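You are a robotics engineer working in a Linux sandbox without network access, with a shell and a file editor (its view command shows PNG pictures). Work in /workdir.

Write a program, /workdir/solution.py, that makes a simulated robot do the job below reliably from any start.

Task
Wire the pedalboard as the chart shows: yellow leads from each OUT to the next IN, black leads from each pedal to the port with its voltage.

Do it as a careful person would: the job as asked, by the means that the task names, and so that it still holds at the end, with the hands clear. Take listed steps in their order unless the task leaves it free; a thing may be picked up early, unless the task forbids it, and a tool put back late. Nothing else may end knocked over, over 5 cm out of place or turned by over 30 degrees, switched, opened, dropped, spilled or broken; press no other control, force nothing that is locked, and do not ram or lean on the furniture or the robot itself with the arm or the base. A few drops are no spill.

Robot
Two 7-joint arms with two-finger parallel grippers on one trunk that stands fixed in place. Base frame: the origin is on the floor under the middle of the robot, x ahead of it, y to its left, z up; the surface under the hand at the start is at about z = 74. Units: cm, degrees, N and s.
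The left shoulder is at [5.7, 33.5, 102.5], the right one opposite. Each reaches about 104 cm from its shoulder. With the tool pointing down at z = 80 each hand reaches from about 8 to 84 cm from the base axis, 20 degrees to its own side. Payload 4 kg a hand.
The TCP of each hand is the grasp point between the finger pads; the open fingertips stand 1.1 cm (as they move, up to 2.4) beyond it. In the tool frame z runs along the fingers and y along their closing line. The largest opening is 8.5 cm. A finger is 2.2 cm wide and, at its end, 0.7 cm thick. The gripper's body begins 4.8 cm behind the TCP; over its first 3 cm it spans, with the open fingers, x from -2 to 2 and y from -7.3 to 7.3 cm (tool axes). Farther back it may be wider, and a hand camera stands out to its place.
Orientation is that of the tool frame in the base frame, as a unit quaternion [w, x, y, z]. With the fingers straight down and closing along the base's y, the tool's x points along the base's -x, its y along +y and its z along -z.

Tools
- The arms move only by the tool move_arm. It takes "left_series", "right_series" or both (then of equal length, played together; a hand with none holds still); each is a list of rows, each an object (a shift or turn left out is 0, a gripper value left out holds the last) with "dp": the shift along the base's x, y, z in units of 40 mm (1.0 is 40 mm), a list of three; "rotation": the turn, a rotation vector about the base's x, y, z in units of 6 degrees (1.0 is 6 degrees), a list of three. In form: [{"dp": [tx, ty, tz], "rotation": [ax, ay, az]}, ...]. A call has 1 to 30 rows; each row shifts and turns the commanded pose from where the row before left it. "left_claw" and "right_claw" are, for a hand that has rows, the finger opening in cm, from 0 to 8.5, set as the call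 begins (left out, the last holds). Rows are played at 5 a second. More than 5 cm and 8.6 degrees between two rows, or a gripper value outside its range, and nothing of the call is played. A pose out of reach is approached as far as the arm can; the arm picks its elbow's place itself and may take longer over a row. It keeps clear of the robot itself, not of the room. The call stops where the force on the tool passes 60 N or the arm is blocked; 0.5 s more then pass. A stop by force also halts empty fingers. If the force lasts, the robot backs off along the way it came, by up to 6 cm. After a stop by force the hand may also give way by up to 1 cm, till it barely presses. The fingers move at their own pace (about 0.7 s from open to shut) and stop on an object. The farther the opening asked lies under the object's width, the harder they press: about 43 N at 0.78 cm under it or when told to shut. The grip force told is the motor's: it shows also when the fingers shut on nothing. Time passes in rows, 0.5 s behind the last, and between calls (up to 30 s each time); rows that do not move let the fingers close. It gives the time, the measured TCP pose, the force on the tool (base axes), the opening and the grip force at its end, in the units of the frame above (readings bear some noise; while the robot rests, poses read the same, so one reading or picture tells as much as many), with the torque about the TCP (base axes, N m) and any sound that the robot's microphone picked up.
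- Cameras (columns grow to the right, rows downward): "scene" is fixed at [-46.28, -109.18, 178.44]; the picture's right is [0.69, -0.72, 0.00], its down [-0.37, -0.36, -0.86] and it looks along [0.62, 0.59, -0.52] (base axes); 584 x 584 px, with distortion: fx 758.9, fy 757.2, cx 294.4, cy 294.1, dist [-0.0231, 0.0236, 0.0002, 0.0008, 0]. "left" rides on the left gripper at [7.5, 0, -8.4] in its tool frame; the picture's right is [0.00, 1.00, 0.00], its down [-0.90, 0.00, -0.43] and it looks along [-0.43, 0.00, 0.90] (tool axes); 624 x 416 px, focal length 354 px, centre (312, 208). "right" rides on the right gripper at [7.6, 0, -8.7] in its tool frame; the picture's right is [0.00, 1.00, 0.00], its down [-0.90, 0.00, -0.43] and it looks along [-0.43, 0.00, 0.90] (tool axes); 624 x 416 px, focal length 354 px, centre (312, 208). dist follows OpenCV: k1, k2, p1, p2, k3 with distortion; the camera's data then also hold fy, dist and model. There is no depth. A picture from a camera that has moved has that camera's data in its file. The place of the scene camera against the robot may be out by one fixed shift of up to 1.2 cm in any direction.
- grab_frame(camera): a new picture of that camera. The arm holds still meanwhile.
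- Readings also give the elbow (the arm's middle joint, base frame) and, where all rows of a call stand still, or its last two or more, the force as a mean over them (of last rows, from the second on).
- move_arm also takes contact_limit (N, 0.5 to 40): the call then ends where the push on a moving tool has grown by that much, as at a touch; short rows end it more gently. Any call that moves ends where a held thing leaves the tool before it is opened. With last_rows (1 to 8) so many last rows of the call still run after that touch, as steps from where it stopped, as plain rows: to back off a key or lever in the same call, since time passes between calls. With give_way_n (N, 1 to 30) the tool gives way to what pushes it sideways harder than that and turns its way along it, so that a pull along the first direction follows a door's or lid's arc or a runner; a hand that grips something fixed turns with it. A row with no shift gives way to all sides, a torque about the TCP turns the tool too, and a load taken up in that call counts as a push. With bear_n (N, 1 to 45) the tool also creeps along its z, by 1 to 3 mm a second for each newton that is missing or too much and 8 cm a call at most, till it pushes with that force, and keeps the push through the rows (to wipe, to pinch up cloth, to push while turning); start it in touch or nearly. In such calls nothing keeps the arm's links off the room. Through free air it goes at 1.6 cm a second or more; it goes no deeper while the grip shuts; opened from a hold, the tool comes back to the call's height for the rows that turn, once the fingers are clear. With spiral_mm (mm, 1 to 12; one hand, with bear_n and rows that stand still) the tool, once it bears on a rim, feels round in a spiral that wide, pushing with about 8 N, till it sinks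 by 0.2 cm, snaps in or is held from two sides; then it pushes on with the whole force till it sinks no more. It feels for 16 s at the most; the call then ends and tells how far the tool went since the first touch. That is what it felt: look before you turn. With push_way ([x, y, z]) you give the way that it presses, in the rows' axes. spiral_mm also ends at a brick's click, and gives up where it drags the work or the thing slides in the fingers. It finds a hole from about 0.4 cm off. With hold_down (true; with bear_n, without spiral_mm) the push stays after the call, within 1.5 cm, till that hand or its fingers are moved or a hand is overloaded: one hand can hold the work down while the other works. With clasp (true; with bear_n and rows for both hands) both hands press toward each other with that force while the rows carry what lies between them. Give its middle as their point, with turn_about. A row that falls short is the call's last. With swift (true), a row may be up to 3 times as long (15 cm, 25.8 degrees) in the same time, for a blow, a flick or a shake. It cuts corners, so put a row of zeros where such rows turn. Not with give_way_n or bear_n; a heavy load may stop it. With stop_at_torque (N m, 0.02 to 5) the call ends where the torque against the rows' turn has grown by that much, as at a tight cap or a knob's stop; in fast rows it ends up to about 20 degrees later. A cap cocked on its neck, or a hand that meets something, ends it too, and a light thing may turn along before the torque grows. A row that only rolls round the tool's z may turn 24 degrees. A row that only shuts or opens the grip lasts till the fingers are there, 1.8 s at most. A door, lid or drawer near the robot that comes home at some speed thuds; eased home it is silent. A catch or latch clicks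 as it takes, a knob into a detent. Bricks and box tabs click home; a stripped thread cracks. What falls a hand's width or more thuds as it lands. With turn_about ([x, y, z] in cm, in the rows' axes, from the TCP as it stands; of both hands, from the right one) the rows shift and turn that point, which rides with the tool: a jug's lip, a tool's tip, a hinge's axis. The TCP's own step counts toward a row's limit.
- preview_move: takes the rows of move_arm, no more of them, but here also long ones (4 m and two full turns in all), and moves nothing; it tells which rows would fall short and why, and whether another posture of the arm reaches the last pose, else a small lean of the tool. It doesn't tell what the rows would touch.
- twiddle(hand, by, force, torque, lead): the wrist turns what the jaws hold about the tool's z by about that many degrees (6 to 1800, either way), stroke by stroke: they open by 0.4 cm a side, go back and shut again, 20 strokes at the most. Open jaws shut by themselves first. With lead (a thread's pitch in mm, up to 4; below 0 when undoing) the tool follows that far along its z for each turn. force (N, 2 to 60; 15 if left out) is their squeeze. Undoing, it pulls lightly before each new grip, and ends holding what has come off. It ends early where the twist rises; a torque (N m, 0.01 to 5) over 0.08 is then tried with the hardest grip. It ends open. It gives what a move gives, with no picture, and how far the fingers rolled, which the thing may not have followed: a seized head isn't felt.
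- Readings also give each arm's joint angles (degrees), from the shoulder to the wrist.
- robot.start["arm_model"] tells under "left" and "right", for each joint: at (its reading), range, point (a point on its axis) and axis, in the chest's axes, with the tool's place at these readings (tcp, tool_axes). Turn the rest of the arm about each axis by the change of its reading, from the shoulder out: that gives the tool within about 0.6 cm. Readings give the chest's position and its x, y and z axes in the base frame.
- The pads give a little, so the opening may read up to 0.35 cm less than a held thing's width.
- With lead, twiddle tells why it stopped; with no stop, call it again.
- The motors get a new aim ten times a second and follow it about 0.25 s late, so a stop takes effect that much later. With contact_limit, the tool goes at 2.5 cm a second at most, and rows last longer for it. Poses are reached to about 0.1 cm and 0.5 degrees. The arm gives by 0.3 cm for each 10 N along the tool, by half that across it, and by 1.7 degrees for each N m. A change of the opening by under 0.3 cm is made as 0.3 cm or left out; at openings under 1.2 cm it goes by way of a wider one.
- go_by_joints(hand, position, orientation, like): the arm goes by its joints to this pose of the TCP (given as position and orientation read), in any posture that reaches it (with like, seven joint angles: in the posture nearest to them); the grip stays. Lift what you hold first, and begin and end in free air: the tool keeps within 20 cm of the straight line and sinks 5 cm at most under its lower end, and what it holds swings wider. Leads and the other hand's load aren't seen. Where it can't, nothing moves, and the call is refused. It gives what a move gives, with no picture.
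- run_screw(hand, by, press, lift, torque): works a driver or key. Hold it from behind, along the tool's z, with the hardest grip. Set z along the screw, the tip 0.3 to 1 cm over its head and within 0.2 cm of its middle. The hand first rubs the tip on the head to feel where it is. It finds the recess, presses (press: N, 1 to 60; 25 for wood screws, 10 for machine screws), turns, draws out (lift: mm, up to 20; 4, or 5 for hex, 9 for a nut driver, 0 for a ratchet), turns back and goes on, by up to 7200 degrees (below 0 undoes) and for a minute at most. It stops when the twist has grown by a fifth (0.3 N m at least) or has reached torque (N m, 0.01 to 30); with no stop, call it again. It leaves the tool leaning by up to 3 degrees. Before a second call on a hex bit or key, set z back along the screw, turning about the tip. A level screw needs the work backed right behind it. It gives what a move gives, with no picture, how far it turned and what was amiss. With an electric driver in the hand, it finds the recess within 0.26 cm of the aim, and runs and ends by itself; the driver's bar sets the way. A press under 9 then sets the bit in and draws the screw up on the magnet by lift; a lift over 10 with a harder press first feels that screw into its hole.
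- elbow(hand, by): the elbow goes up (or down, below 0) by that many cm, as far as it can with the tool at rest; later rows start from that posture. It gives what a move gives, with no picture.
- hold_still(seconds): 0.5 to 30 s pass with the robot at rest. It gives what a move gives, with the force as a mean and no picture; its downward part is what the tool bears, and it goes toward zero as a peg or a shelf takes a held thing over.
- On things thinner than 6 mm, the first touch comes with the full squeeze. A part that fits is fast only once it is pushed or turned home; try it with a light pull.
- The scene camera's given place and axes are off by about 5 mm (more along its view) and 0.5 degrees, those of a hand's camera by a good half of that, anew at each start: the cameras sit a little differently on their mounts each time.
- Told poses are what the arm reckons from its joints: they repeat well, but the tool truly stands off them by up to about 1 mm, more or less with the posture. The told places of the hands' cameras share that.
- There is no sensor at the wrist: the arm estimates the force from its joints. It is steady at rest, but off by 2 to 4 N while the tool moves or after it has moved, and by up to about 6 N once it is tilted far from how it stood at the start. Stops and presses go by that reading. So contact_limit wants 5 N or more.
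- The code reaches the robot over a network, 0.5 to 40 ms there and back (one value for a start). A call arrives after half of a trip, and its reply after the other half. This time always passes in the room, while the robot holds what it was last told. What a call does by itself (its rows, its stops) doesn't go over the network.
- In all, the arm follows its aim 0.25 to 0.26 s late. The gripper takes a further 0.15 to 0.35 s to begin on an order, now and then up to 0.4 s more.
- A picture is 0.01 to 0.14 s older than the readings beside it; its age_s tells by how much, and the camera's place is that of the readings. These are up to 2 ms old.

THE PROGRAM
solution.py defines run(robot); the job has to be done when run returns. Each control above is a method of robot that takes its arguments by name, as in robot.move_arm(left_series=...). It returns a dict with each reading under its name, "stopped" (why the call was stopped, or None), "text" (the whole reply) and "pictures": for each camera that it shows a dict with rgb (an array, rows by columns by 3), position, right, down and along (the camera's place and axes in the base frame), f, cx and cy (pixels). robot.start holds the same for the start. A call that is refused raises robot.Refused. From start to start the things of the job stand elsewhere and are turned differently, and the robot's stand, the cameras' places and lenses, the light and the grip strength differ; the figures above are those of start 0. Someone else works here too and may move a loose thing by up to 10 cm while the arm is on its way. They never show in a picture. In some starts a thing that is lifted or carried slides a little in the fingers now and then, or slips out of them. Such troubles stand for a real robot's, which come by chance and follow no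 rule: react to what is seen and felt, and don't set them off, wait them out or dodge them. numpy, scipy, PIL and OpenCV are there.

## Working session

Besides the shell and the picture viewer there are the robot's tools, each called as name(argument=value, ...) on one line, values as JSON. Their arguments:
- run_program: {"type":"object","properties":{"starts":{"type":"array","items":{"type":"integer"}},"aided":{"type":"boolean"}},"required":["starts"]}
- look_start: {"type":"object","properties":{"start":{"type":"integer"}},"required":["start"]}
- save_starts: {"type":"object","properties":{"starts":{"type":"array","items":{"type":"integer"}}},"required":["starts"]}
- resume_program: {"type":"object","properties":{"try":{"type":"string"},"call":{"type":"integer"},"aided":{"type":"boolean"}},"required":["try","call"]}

Start 0 reads:
time: 0.0
left_position: [49.13, 23.27, 99.53]
left_orientation: [0.0, 0.0, 1.0, 0.0]
left_force: [0.0, 0.0, 0.0]
left_moment: [0.0, 0.0, 0.0]
left_opening: 8.52
left_grasp_force: 0.0
left_joint angles: [-28.9, 39.7, -73.8, 88.9, 38.5, 80.6, 132.2]
left_elbow: [28.59, 46.61, 135.2]
right_position: [52.24, -15.14, 102.49]
right_orientation: [0.0, 0.001, 1.0, 0.0]
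right_force: [0.0, 0.0, 0.0]
right_moment: [0.0, 0.0, 0.0]
right_opening: 8.52
right_grasp_force: 0.0
right_joint angles: [-0.3, 31.2, -37.0, 74.7, 18.5, 80.0, 144.1]
right_elbow: [27.4, -33.79, 138.71]
chest position: [0.0, 0.02, 102.48]
chest axes: [[1.0, 0.0, 0.0], [0.0, 1.0, 0.0], [0.0, 0.0, 1.0]]
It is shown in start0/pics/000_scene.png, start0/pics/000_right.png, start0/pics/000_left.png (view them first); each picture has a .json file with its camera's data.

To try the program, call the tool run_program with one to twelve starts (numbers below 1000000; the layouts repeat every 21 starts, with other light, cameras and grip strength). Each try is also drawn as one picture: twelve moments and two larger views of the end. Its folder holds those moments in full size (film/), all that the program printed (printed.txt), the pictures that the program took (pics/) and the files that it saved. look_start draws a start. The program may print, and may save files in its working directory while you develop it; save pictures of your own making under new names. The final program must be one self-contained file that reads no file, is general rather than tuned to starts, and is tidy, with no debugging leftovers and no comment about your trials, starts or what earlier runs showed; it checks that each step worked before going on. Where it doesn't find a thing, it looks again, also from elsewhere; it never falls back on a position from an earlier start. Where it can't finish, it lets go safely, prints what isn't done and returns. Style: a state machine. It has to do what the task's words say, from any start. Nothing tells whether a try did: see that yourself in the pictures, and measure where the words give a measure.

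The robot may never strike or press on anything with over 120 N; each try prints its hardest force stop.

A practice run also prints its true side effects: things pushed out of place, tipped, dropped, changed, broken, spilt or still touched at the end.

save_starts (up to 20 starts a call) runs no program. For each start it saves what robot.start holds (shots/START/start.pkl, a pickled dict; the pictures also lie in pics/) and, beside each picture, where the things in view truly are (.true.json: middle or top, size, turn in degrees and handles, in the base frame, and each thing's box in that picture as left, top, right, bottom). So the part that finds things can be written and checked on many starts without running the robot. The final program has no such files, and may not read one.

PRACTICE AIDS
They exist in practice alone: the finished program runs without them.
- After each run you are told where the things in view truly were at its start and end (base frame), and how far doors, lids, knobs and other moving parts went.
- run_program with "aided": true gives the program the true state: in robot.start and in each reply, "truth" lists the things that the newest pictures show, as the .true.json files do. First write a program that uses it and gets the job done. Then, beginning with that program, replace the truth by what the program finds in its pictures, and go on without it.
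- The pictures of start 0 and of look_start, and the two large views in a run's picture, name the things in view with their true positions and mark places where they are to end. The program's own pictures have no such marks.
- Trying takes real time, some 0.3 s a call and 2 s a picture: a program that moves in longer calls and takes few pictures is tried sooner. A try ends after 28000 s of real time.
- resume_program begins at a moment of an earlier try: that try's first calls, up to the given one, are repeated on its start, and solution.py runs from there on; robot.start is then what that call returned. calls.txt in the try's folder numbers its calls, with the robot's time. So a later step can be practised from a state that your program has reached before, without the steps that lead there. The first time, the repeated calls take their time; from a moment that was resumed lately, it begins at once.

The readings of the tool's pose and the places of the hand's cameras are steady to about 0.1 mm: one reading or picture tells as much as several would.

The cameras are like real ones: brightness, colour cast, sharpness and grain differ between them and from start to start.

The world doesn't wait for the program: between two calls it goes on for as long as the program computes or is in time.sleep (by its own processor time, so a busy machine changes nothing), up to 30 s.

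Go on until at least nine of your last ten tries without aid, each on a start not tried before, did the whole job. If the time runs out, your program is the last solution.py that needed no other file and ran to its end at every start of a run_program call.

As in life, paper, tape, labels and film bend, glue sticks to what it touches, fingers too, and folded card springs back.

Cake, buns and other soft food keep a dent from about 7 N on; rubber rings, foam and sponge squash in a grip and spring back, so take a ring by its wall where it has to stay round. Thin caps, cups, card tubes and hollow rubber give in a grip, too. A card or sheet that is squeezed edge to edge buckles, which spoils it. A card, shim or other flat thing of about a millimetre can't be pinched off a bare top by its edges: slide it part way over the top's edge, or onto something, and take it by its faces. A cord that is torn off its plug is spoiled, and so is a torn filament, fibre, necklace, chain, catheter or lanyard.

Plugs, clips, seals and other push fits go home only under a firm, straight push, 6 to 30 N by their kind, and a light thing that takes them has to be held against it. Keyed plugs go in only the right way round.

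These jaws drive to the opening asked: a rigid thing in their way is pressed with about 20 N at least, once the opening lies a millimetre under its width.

```bash
cd /workdir; ls -laR . | head -50; nproc; free -g; python3 -c "import numpy, scipy, cv2, PIL, sys; print(sys.version, numpy.__version__, scipy.__version__, cv2.__version__)"; for f in start0/pics/*.json; do echo $f; cat $f; echo; done
```

```text
.:
total 16
drwxr-xr-x  4 agent agent 4096 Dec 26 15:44 .
drwxr-xr-x 22 root  root  4096 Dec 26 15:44 ..
drwxr-xr-x  2 agent agent 4096 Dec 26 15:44 pics
drwxr-xr-x  3 agent agent 4096 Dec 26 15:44 start0

./pics:
total 8
drwxr-xr-x 2 agent agent 4096 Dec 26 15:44 .
drwxr-xr-x 4 agent agent 4096 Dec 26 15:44 ..

./start0:
total 12
drwxr-xr-x 3 agent agent 4096 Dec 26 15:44 .
drwxr-xr-x 4 agent agent 4096 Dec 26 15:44 ..
drwxr-xr-x 2 agent agent 4096 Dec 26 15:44 pics

./start0/pics:
total 1224
drwxr-xr-x 2 agent agent   4096 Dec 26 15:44 .
drwxr-xr-x 3 agent agent   4096 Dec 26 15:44 ..
-rw-r--r-- 1 agent agent    193 Jan  1  1970 000_left.json
-rw-r--r-- 1 agent agent 396935 Jan  1  1970 000_left.png
-rw-r--r-- 1 agent agent    196 Jan  1  1970 000_right.json
-rw-r--r-- 1 agent agent 325224 Jan  1  1970 000_right.png
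-rw-r--r-- 1 agent agent    277 Jan  1  1970 000_scene.json
-rw-r--r-- 1 agent agent 505725 Jan  1  1970 000_scene.png
2
               total        used        free      shared  buff/cache   available
Mem:               3           0           3           0           0           3
Swap:              0           0           0
3.13.15 (main, Aug  5 2026, 12:25:43) [GCC 15.3.0] 2.3.5 1.16.1 4.12.0
start0/pics/000_left.json
{"position": [41.49, 23.24, 107.95], "right": [-0.001, 1.0, -0.0001], "down": [0.9025, 0.0009, 0.4307], "along": [0.4307, 0.0003, -0.9025], "f": 354.4, "cx": 312.0, "cy": 208.0, "age_s": 0.046}
start0/pics/000_right.json
{"position": [44.64, -15.11, 111.11], "right": [0.0008, 1.0, -0.0009], "down": [0.9024, -0.0004, 0.4308], "along": [0.4308, -0.0012, -0.9024], "f": 354.4, "cx": 312.0, "cy": 208.0, "age_s": 0.035}
start0/pics/000_scene.json
{"position": [-46.28, -109.18, 178.44], "right": [0.6944, -0.7196, 0.0], "down": [-0.3726, -0.3596, -0.8555], "along": [0.6156, 0.5941, -0.5178], "f": 758.9, "cx": 294.4, "cy": 294.1, "fy": 757.2, "dist": [-0.0231, 0.0236, 0.0002, 0.0008, 0], "model": "radial", "age_s": 0.102}
```

View /workdir/start0/pics/000_scene.png

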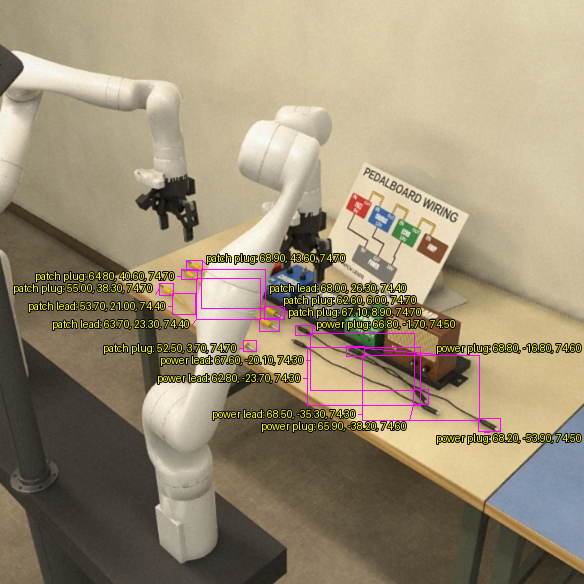

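View /workdir/start0/pics/000_right.png

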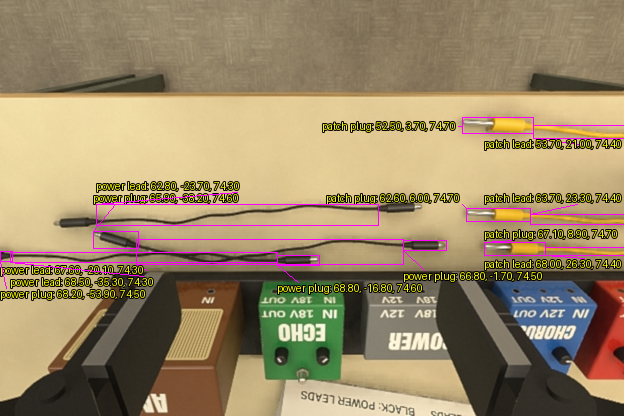

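View /workdir/start0/pics/000_left.png

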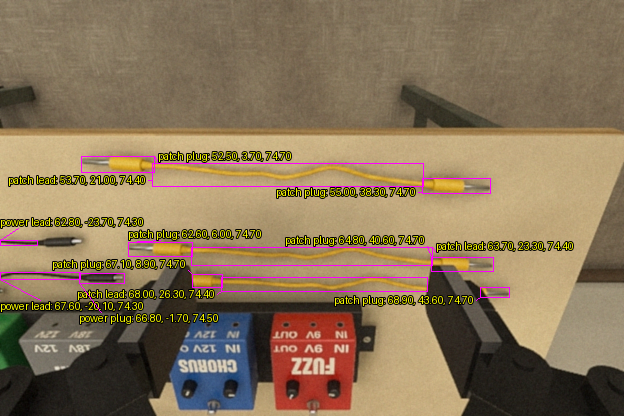

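save_starts(starts=[0,1,2,3,4,5,6,7,8,9,10,11,12,13,14,15,16,17,18,19])

```text
shots/0: start.pkl, pics/000_scene.true.json, pics/000_right.true.json, pics/000_left.true.json
shots/1: start.pkl, pics/000_scene.true.json, pics/000_right.true.json, pics/000_left.true.json
shots/2: start.pkl, pics/000_scene.true.json, pics/000_right.true.json, pics/000_left.true.json
shots/3: start.pkl, pics/000_scene.true.json, pics/000_right.true.json, pics/000_left.true.json
shots/4: start.pkl, pics/000_scene.true.json, pics/000_right.true.json, pics/000_left.true.json
shots/5: start.pkl, pics/000_scene.true.json, pics/000_right.true.json, pics/000_left.true.json
shots/6: start.pkl, pics/000_scene.true.json, pics/000_right.true.json, pics/000_left.true.json
shots/7: start.pkl, pics/000_scene.true.json, pics/000_right.true.json, pics/000_left.true.json
shots/8: start.pkl, pics/000_scene.true.json, pics/000_right.true.json, pics/000_left.true.json
shots/9: start.pkl, pics/000_scene.true.json, pics/000_right.true.json, pics/000_left.true.json
shots/10: start.pkl, pics/000_scene.true.json, pics/000_right.true.json, pics/000_left.true.json
shots/11: start.pkl, pics/000_scene.true.json, pics/000_right.true.json, pics/000_left.true.json
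shots/12: start.pkl, pics/000_scene.true.json, pics/000_right.true.json, pics/000_left.true.json
shots/13: start.pkl, pics/000_scene.true.json, pics/000_right.true.json, pics/000_left.true.json
shots/14: start.pkl, pics/000_scene.true.json, pics/000_right.true.json, pics/000_left.true.json
shots/15: start.pkl, pics/000_scene.true.json, pics/000_right.true.json, pics/000_left.true.json
shots/16: start.pkl, pics/000_scene.true.json, pics/000_right.true.json, pics/000_left.true.json
shots/17: start.pkl, pics/000_scene.true.json, pics/000_right.true.json, pics/000_left.true.json
shots/18: start.pkl, pics/000_scene.true.json, pics/000_right.true.json, pics/000_left.true.json
shots/19: start.pkl, pics/000_scene.true.json, pics/000_right.true.json, pics/000_left.true.json
```

```bash
cd /workdir; ls -la shots/0 shots/0/pics; for f in shots/0/pics/*.true.json; do echo $f; cat $f; echo; done; python3 -c "
import pickle
d=pickle.load(open('shots/0/start.pkl','rb'))
for k,v in d.items():
    if k=='pictures':
        for c,p in v.items(): print(c,{a:(b if a!='rgb' else b.shape) for a,b in p.items()})
    else: print(k,':',v)
"
```

```text
shots/0:
total 2540
drwxr-xr-x  3 agent agent    4096 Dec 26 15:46 .
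drwxr-xr-x 22 agent agent    4096 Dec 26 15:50 ..
drwxr-xr-x  2 agent agent    4096 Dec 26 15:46 pics
-rw-r--r--  1 agent agent 2585400 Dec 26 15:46 start.pkl

shots/0/pics:
total 1248
drwxr-xr-x 2 agent agent   4096 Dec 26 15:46 .
drwxr-xr-x 3 agent agent   4096 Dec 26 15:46 ..
-rw-r--r-- 1 agent agent    193 Jan  1  1970 000_left.json
-rw-r--r-- 1 agent agent 406814 Jan  1  1970 000_left.png
-rw-r--r-- 1 agent agent   2665 Jan  1  1970 000_left.true.json
-rw-r--r-- 1 agent agent    196 Jan  1  1970 000_right.json
-rw-r--r-- 1 agent agent 318534 Jan  1  1970 000_right.png
-rw-r--r-- 1 agent agent   2696 Jan  1  1970 000_right.true.json
-rw-r--r-- 1 agent agent    277 Jan  1  1970 000_scene.json
-rw-r--r-- 1 agent agent 512658 Jan  1  1970 000_scene.png
-rw-r--r-- 1 agent agent   2789 Jan  1  1970 000_scene.true.json
shots/0/pics/000_left.true.json
{"time_s": 0.0, "things": [{"name": "patch lead", "centre": [53.7, 21.0, 74.4], "corners": [[54.8, 34.9, 74.7], [52.7, 7.0, 74.7], [52.7, 7.0, 74.7], [54.8, 34.9, 74.7]], "top_z": 74.7, "box": [152, 163, 423, 186]}, {"name": "patch plug", "centre": [55.0, 38.3, 74.7], "size": [1.4, 1.4, 7.1], "yaw": -4.0, "tilt": 90, "foot_top_z": [74.0, 75.4], "box": [422, 178, 490, 193]}, {"name": "patch plug", "centre": [52.5, 3.7, 74.7], "size": [1.4, 1.4, 7.1], "yaw": -4.0, "tilt": 90, "foot_top_z": [74.0, 75.4], "box": [81, 156, 154, 172]}, {"name": "patch lead", "centre": [68.0, 26.3, 74.4], "corners": [[68.8, 40.2, 74.7], [67.2, 12.3, 74.7], [67.2, 12.3, 74.7], [68.8, 40.2, 74.7]], "top_z": 74.7, "box": [221, 277, 427, 291]}, {"name": "patch plug", "centre": [68.9, 43.6, 74.7], "size": [1.4, 1.4, 7.1], "yaw": -3.0, "tilt": 90, "foot_top_z": [74.0, 75.4], "box": [480, 287, 509, 297]}, {"name": "patch plug", "centre": [67.1, 8.9, 74.7],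 "size": [1.4, 1.4, 7.1], "yaw": -3.0, "tilt": 90, "foot_top_z": [74.0, 75.4], "box": [192, 274, 222, 287]}, {"name": "patch lead", "centre": [63.7, 23.3, 74.4], "corners": [[64.6, 37.3, 74.7], [62.8, 9.4, 74.7], [62.8, 9.4, 74.7], [64.6, 37.3, 74.7]], "top_z": 74.7, "box": [191, 247, 432, 265]}, {"name": "patch plug", "centre": [64.8, 40.6, 74.7], "size": [1.4, 1.4, 7.1], "yaw": -4.0, "tilt": 90, "foot_top_z": [74.0, 75.4], "box": [431, 257, 493, 271]}, {"name": "patch plug", "centre": [62.6, 6.0, 74.7], "size": [1.4, 1.4, 7.1], "yaw": -4.0, "tilt": 90, "foot_top_z": [74.0, 75.4], "box": [128, 242, 192, 256]}, {"name": "power lead", "centre": [67.6, -20.1, 74.3], "corners": [[66.8, -4.0, 74.5], [66.8, -4.0, 74.5], [66.7, -36.0, 74.6], [66.7, -36.0, 74.6]], "top_z": 74.7, "box": [0, 272, 80, 279]}, {"name": "power plug", "centre": [66.8, -1.7, 74.5], "size": [1.1, 1.1, 5.0], "yaw": 0.0, "tilt": 90, "foot_top_z": [73.9, 75.2], "box": [79, 273, 124, 283]}, {"name": "power plug", "centre": [65.9, -38.2, 74.6], "size": [1.1, 1.1, 5.0], "yaw": -19.0, "tilt": 88, "foot_top_z": [73.8, 75.3]}, {"name": "power lead", "centre": [68.5, -35.3, 74.3], "corners": [[68.8, -19.1, 74.7], [68.8, -19.1, 74.7], [68.2, -51.6, 74.5], [68.2, -51.6, 74.5]], "top_z": 74.7}, {"name": "power plug", "centre": [68.8, -16.8, 74.6], "size": [1.1, 1.1, 5.0], "yaw": 1.0, "tilt": 88, "foot_top_z": [73.8, 75.4]}, {"name": "power plug", "centre": [68.2, -53.9, 74.5], "size": [1.1, 1.1, 5.0], "yaw": -1.0, "tilt": 90, "foot_top_z": [73.9, 75.2]}, {"name": "power lead", "centre": [62.8, -23.7, 74.3], "corners": [[62.0, -7.5, 74.5], [62.0, -7.5, 74.5], [63.6, -39.9, 74.5], [63.6, -39.9, 74.5]], "top_z": 74.5, "box": [0, 240, 37, 245]}]}
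shots/0/pics/000_right.true.json
{"time_s": 0.0, "things": [{"name": "patch lead", "centre": [53.7, 21.0, 74.4], "corners": [[54.8, 34.9, 74.7], [52.7, 7.0, 74.7], [52.7, 7.0, 74.7], [54.8, 34.9, 74.7]], "top_z": 74.7, "box": [533, 125, 624, 138]}, {"name": "patch plug", "centre": [55.0, 38.3, 74.7], "size": [1.4, 1.4, 7.1], "yaw": -4.0, "tilt": 90, "foot_top_z": [74.0, 75.4]}, {"name": "patch plug", "centre": [52.5, 3.7, 74.7], "size": [1.4, 1.4, 7.1], "yaw": -4.0, "tilt": 90, "foot_top_z": [74.0, 75.4], "box": [462, 117, 533, 133]}, {"name": "patch lead", "centre": [68.0, 26.3, 74.4], "corners": [[68.8, 40.2, 74.7], [67.2, 12.3, 74.7], [67.2, 12.3, 74.7], [68.8, 40.2, 74.7]], "top_z": 74.7, "box": [545, 247, 624, 255]}, {"name": "patch plug", "centre": [68.9, 43.6, 74.7], "size": [1.4, 1.4, 7.1], "yaw": -3.0, "tilt": 90, "foot_top_z": [74.0, 75.4]}, {"name": "patch plug", "centre": [67.1, 8.9, 74.7], "size": [1.4, 1.4, 7.1], "yaw": -3.0, "tilt": 90, "foot_top_z": [74.0, 75.4], "box": [484, 242, 545, 255]}, {"name": "patch lead", "centre": [63.7, 23.3, 74.4], "corners": [[64.6, 37.3, 74.7], [62.8, 9.4, 74.7], [62.8, 9.4, 74.7], [64.6, 37.3, 74.7]], "top_z": 74.7, "box": [530, 214, 624, 224]}, {"name": "patch plug", "centre": [64.8, 40.6, 74.7], "size": [1.4, 1.4, 7.1], "yaw": -4.0, "tilt": 90, "foot_top_z": [74.0, 75.4]}, {"name": "patch plug", "centre": [62.6, 6.0, 74.7], "size": [1.4, 1.4, 7.1], "yaw": -4.0, "tilt": 90, "foot_top_z": [74.0, 75.4], "box": [466, 208, 530, 221]}, {"name": "power lead", "centre": [67.6, -20.1, 74.3], "corners": [[66.8, -4.0, 74.5], [66.8, -4.0, 74.5], [66.7, -36.0, 74.6], [66.7, -36.0, 74.6]], "top_z": 74.7, "box": [136, 239, 403, 264]}, {"name": "power plug", "centre": [66.8, -1.7, 74.5], "size": [1.1, 1.1, 5.0], "yaw": 0.0, "tilt": 90,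 "foot_top_z": [73.9, 75.2], "box": [403, 240, 446, 250]}, {"name": "power plug", "centre": [65.9, -38.2, 74.6], "size": [1.1, 1.1, 5.0], "yaw": -19.0, "tilt": 88, "foot_top_z": [73.8, 75.3], "box": [93, 231, 138, 248]}, {"name": "power lead", "centre": [68.5, -35.3, 74.3], "corners": [[68.8, -19.1, 74.7], [68.8, -19.1, 74.7], [68.2, -51.6, 74.5], [68.2, -51.6, 74.5]], "top_z": 74.7, "box": [10, 252, 277, 262]}, {"name": "power plug", "centre": [68.8, -16.8, 74.6], "size": [1.1, 1.1, 5.0], "yaw": 1.0, "tilt": 88, "foot_top_z": [73.8, 75.4], "box": [277, 255, 319, 265]}, {"name": "power plug", "centre": [68.2, -53.9, 74.5], "size": [1.1, 1.1, 5.0], "yaw": -1.0, "tilt": 90, "foot_top_z": [73.9, 75.2], "box": [0, 251, 12, 261]}, {"name": "power lead", "centre": [62.8, -23.7, 74.3], "corners": [[62.0, -7.5, 74.5], [62.0, -7.5, 74.5], [63.6, -39.9, 74.5], [63.6, -39.9, 74.5]], "top_z": 74.5, "box": [96, 204, 378, 225]}]}
shots/0/pics/000_scene.true.json
{"time_s": 0.0, "things": [{"name": "patch lead", "centre": [53.7, 21.0, 74.4], "corners": [[54.8, 34.9, 74.7], [52.7, 7.0, 74.7], [52.7, 7.0, 74.7], [54.8, 34.9, 74.7]], "top_z": 74.7, "box": [172, 293, 195, 314]}, {"name": "patch plug", "centre": [55.0, 38.3, 74.7], "size": [1.4, 1.4, 7.1], "yaw": -4.0, "tilt": 90, "foot_top_z": [74.0, 75.4], "box": [159, 283, 173, 295]}, {"name": "patch plug", "centre": [52.5, 3.7, 74.7], "size": [1.4, 1.4, 7.1], "yaw": -4.0, "tilt": 90, "foot_top_z": [74.0, 75.4], "box": [243, 340, 256, 351]}, {"name": "patch lead", "centre": [68.0, 26.3, 74.4], "corners": [[68.8, 40.2, 74.7], [67.2, 12.3, 74.7], [67.2, 12.3, 74.7], [68.8, 40.2, 74.7]], "top_z": 74.7, "box": [201, 269, 265, 308]}, {"name": "patch plug", "centre": [68.9, 43.6, 74.7], "size": [1.4, 1.4, 7.1], "yaw": -3.0, "tilt": 90, "foot_top_z":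 [74.0, 75.4], "box": [186, 260, 202, 270]}, {"name": "patch plug", "centre": [67.1, 8.9, 74.7], "size": [1.4, 1.4, 7.1], "yaw": -3.0, "tilt": 90, "foot_top_z": [74.0, 75.4], "box": [264, 306, 284, 319]}, {"name": "patch lead", "centre": [63.7, 23.3, 74.4], "corners": [[64.6, 37.3, 74.7], [62.8, 9.4, 74.7], [62.8, 9.4, 74.7], [64.6, 37.3, 74.7]], "top_z": 74.7, "box": [196, 278, 260, 319]}, {"name": "patch plug", "centre": [64.8, 40.6, 74.7], "size": [1.4, 1.4, 7.1], "yaw": -4.0, "tilt": 90, "foot_top_z": [74.0, 75.4], "box": [181, 269, 197, 279]}, {"name": "patch plug", "centre": [62.6, 6.0, 74.7], "size": [1.4, 1.4, 7.1], "yaw": -4.0, "tilt": 90, "foot_top_z": [74.0, 75.4], "box": [259, 318, 279, 331]}, {"name": "power lead", "centre": [67.6, -20.1, 74.3], "corners": [[66.8, -4.0, 74.5], [66.8, -4.0, 74.5], [66.7, -36.0, 74.6], [66.7, -36.0, 74.6]], "top_z": 74.7, "box": [310, 333, 414, 390]}, {"name": "power plug", "centre": [66.8, -1.7, 74.5], "size": [1.1, 1.1, 5.0], "yaw": 0.0, "tilt": 90, "foot_top_z": [73.9, 75.2], "box": [295, 325, 312, 335]}, {"name": "power plug", "centre": [65.9, -38.2, 74.6], "size": [1.1, 1.1, 5.0], "yaw": -19.0, "tilt": 88, "foot_top_z": [73.8, 75.3], "box": [413, 389, 428, 404]}, {"name": "power lead", "centre": [68.5, -35.3, 74.3], "corners": [[68.8, -19.1, 74.7], [68.8, -19.1, 74.7], [68.2, -51.6, 74.5], [68.2, -51.6, 74.5]], "top_z": 74.7, "box": [362, 355, 479, 420]}, {"name": "power plug", "centre": [68.8, -16.8, 74.6], "size": [1.1, 1.1, 5.0], "yaw": 1.0, "tilt": 88, "foot_top_z": [73.8, 75.4], "box": [346, 346, 364, 356]}, {"name": "power plug", "centre": [68.2, -53.9, 74.5], "size": [1.1, 1.1, 5.0], "yaw": -1.0, "tilt": 90, "foot_top_z": [73.9, 75.2], "box": [478, 418, 500, 431]}, {"name": "power lead", "centre": [62.8, -23.7, 74.3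], "corners": [[62.0, -7.5, 74.5], [62.0, -7.5, 74.5], [63.6, -39.9, 74.5], [63.6, -39.9, 74.5]], "top_z": 74.5, "box": [307, 347, 420, 405]}]}
stopped : None
text : time: 0.0
left_position: [49.13, 23.27, 99.53]
left_orientation: [0.0, 0.0, 1.0, 0.0]
left_force: [0.0, 0.0, 0.0]
left_moment: [0.0, 0.0, 0.0]
left_opening: 8.52
left_grasp_force: 0.0
left_joint angles: [-28.9, 39.7, -73.8, 88.9, 38.5, 80.6, 132.2]
left_elbow: [28.59, 46.61, 135.2]
right_position: [52.24, -15.14, 102.49]
right_orientation: [0.0, 0.001, 1.0, 0.0]
right_force: [0.0, 0.0, 0.0]
right_moment: [0.0, 0.0, 0.0]
right_opening: 8.52
right_grasp_force: 0.0
right_joint angles: [-0.3, 31.2, -37.0, 74.7, 18.5, 80.0, 144.1]
right_elbow: [27.4, -33.79, 138.71]
chest position: [0.0, 0.02, 102.48]
chest axes: [[1.0, 0.0, 0.0], [0.0, 1.0, 0.0], [0.0, 0.0, 1.0]]
time : 0.0
left_position : [49.13, 23.27, 99.53]
left_orientation : [0.0, 0.0, 1.0, 0.0]
left_force : [0.0, 0.0, 0.0]
left_moment : [0.0, 0.0, 0.0]
left_opening : 8.52
left_grasp_force : 0.0
left_joint angles : [-28.9, 39.7, -73.8, 88.9, 38.5, 80.6, 132.2]
left_elbow : [28.59, 46.61, 135.2]
right_position : [52.24, -15.14, 102.49]
right_orientation : [0.0, 0.001, 1.0, 0.0]
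right_force : [0.0, 0.0, 0.0]
right_moment : [0.0, 0.0, 0.0]
right_opening : 8.52
right_grasp_force : 0.0
right_joint angles : [-0.3, 31.2, -37.0, 74.7, 18.5, 80.0, 144.1]
right_elbow : [27.4, -33.79, 138.71]
chest position : [0.0, 0.02, 102.48]
chest axes : [[1.0, 0.0, 0.0], [0.0, 1.0, 0.0], [0.0, 0.0, 1.0]]
scene {'position': array([ -46.28, -109.18,  178.44]), 'right': array([ 0.6944, -0.7196,  0.    ]), 'down': array([-0.3726, -0.3596, -0.8555]), 'along': array([ 0.6156,  0.5941, -0.5178]), 'f': 758.9, 'cx': 294.4, 'cy': 294.1, 'fy': 757.2, 'dist': array([-0.0231,  0.0236,  0.0002,  0.0008,  0.    ]), 'model': 'radial', 'age_s': 0.102, 'rgb': (584, 584, 3)}
right {'position': array([ 44.64, -15.11, 111.11]), 'right': array([ 8.e-04,  1.e+00, -9.e-04]), 'down': array([ 9.024e-01, -4.000e-04,  4.308e-01]), 'along': array([ 0.4308, -0.0012, -0.9024]), 'f': 354.4, 'cx': 312.0, 'cy': 208.0, 'age_s': 0.035, 'rgb': (416, 624, 3)}
left {'position': array([ 41.49,  23.24, 107.95]), 'right': array([-1.e-03,  1.e+00, -1.e-04]), 'down': array([9.025e-01, 9.000e-04, 4.307e-01]), 'along': array([ 4.307e-01,  3.000e-04, -9.025e-01]), 'f': 354.4, 'cx': 312.0, 'cy': 208.0, 'age_s': 0.046, 'rgb': (416, 624, 3)}
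arm_model : {'left': {'at': [-28.93, 39.71, -73.8, 88.92, 38.47, 80.56, 132.18], 'range': [[-175.0, 175.0], [-126.0, 126.0], [-175.0, 175.0], [2.0, 145.0], [-175.0, 175.0], [-117.0, 117.0], [-175.0, 175.0]], 'point': [[6.0, 33.0, -12.84], [5.74, 33.47, 0.0], [17.2, 40.53, 16.18], [28.64, 46.65, 32.76], [42.12, 31.04, 29.73], [49.13, 23.28, 28.0], [49.12, 23.27, 11.25]], 'axis': [[0.0, 0.0, -1.0], [-0.4837, 0.8752, 0.0], [0.5593, 0.3091, 0.7692], [0.5115, 0.6015, -0.6136], [0.6627, -0.7307, -0.1638], [0.7407, 0.6718, 0.0002], [0.0003, -0.0001, -1.0]], 'slides': [False, False, False, False, False, False, False], 'tcp': [49.13, 23.27, -2.95], 'tool_axes': [[-1.0, -0.0005, -0.0003], [-0.0005, 1.0, -0.0001], [0.0003, -0.0001, -1.0]]}, 'right': {'at': [-0.26, 31.17, -36.96, 74.7, 18.47, 80.02, 144.09], 'range': [[-175.0, 175.0], [-126.0, 126.0], [-175.0, 175.0], [2.0, 145.0], [-175.0, 175.0], [-117.0, 117.0], [-175.0, 175.0]], 'point': [[6.0, -33.0, -12.84], [6.0, -33.54, 0.0], [16.88, -34.23, 18.0], [27.44, -33.76, 36.2], [43.77, -21.24, 32.79], [52.22, -15.12, 30.96], [52.22, -15.12, 14.21]], 'axis': [[0.0, 0.0, 1.0], [0.0046, 1.0, 0.0], [-0.5175, 0.0024, -0.8557], [-0.5108, 0.8014, 0.3112], [-0.7987, -0.5763, 0.1732], [-0.5852, 0.8109, -0.0008], [-0.0006, 0.0006, 1.0]], 'slides': [False, False, False, False, False, False, False], 'tcp': [52.23, -15.13, 0.01], 'tool_axes': [[-1.0, 0.0016, -0.0006], [0.0016, 1.0, -0.0006], [0.0006, -0.0006, -1.0]]}}
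```

save_starts(starts=[20])

```text
shots/20: start.pkl, pics/000_scene.true.json, pics/000_right.true.json, pics/000_left.true.json
```

```bash
cd /workdir; mkdir -p tmp; cat > tmp/mont.py <<'E'
import cv2, numpy as np
for cam,cols,per in (('scene',3,6),('left',3,9),('right',3,9)):
    ims=[]
    for s in range(21):
        im=cv2.imread(f'shots/{s}/pics/000_{cam}.png')
        cv2.putText(im,str(s),(10,30),0,1,(0,0,255),2)
        ims.append(im)
    for k in range(0,21,per):
        g=ims[k:k+per]
        while len(g)%cols: g.append(np.zeros_like(ims[0]))
        m=np.vstack([np.hstack(g[i:i+cols]) for i in range(0,len(g),cols)])
        cv2.imwrite(f'tmp/m_{cam}_{k}.png',m)
E
python3 tmp/mont.py; ls tmp
```

```text
m_left_0.png
m_left_18.png
m_left_9.png
m_right_0.png
m_right_18.png
m_right_9.png
m_scene_0.png
m_scene_12.png
m_scene_18.png
m_scene_6.png
mont.py
```

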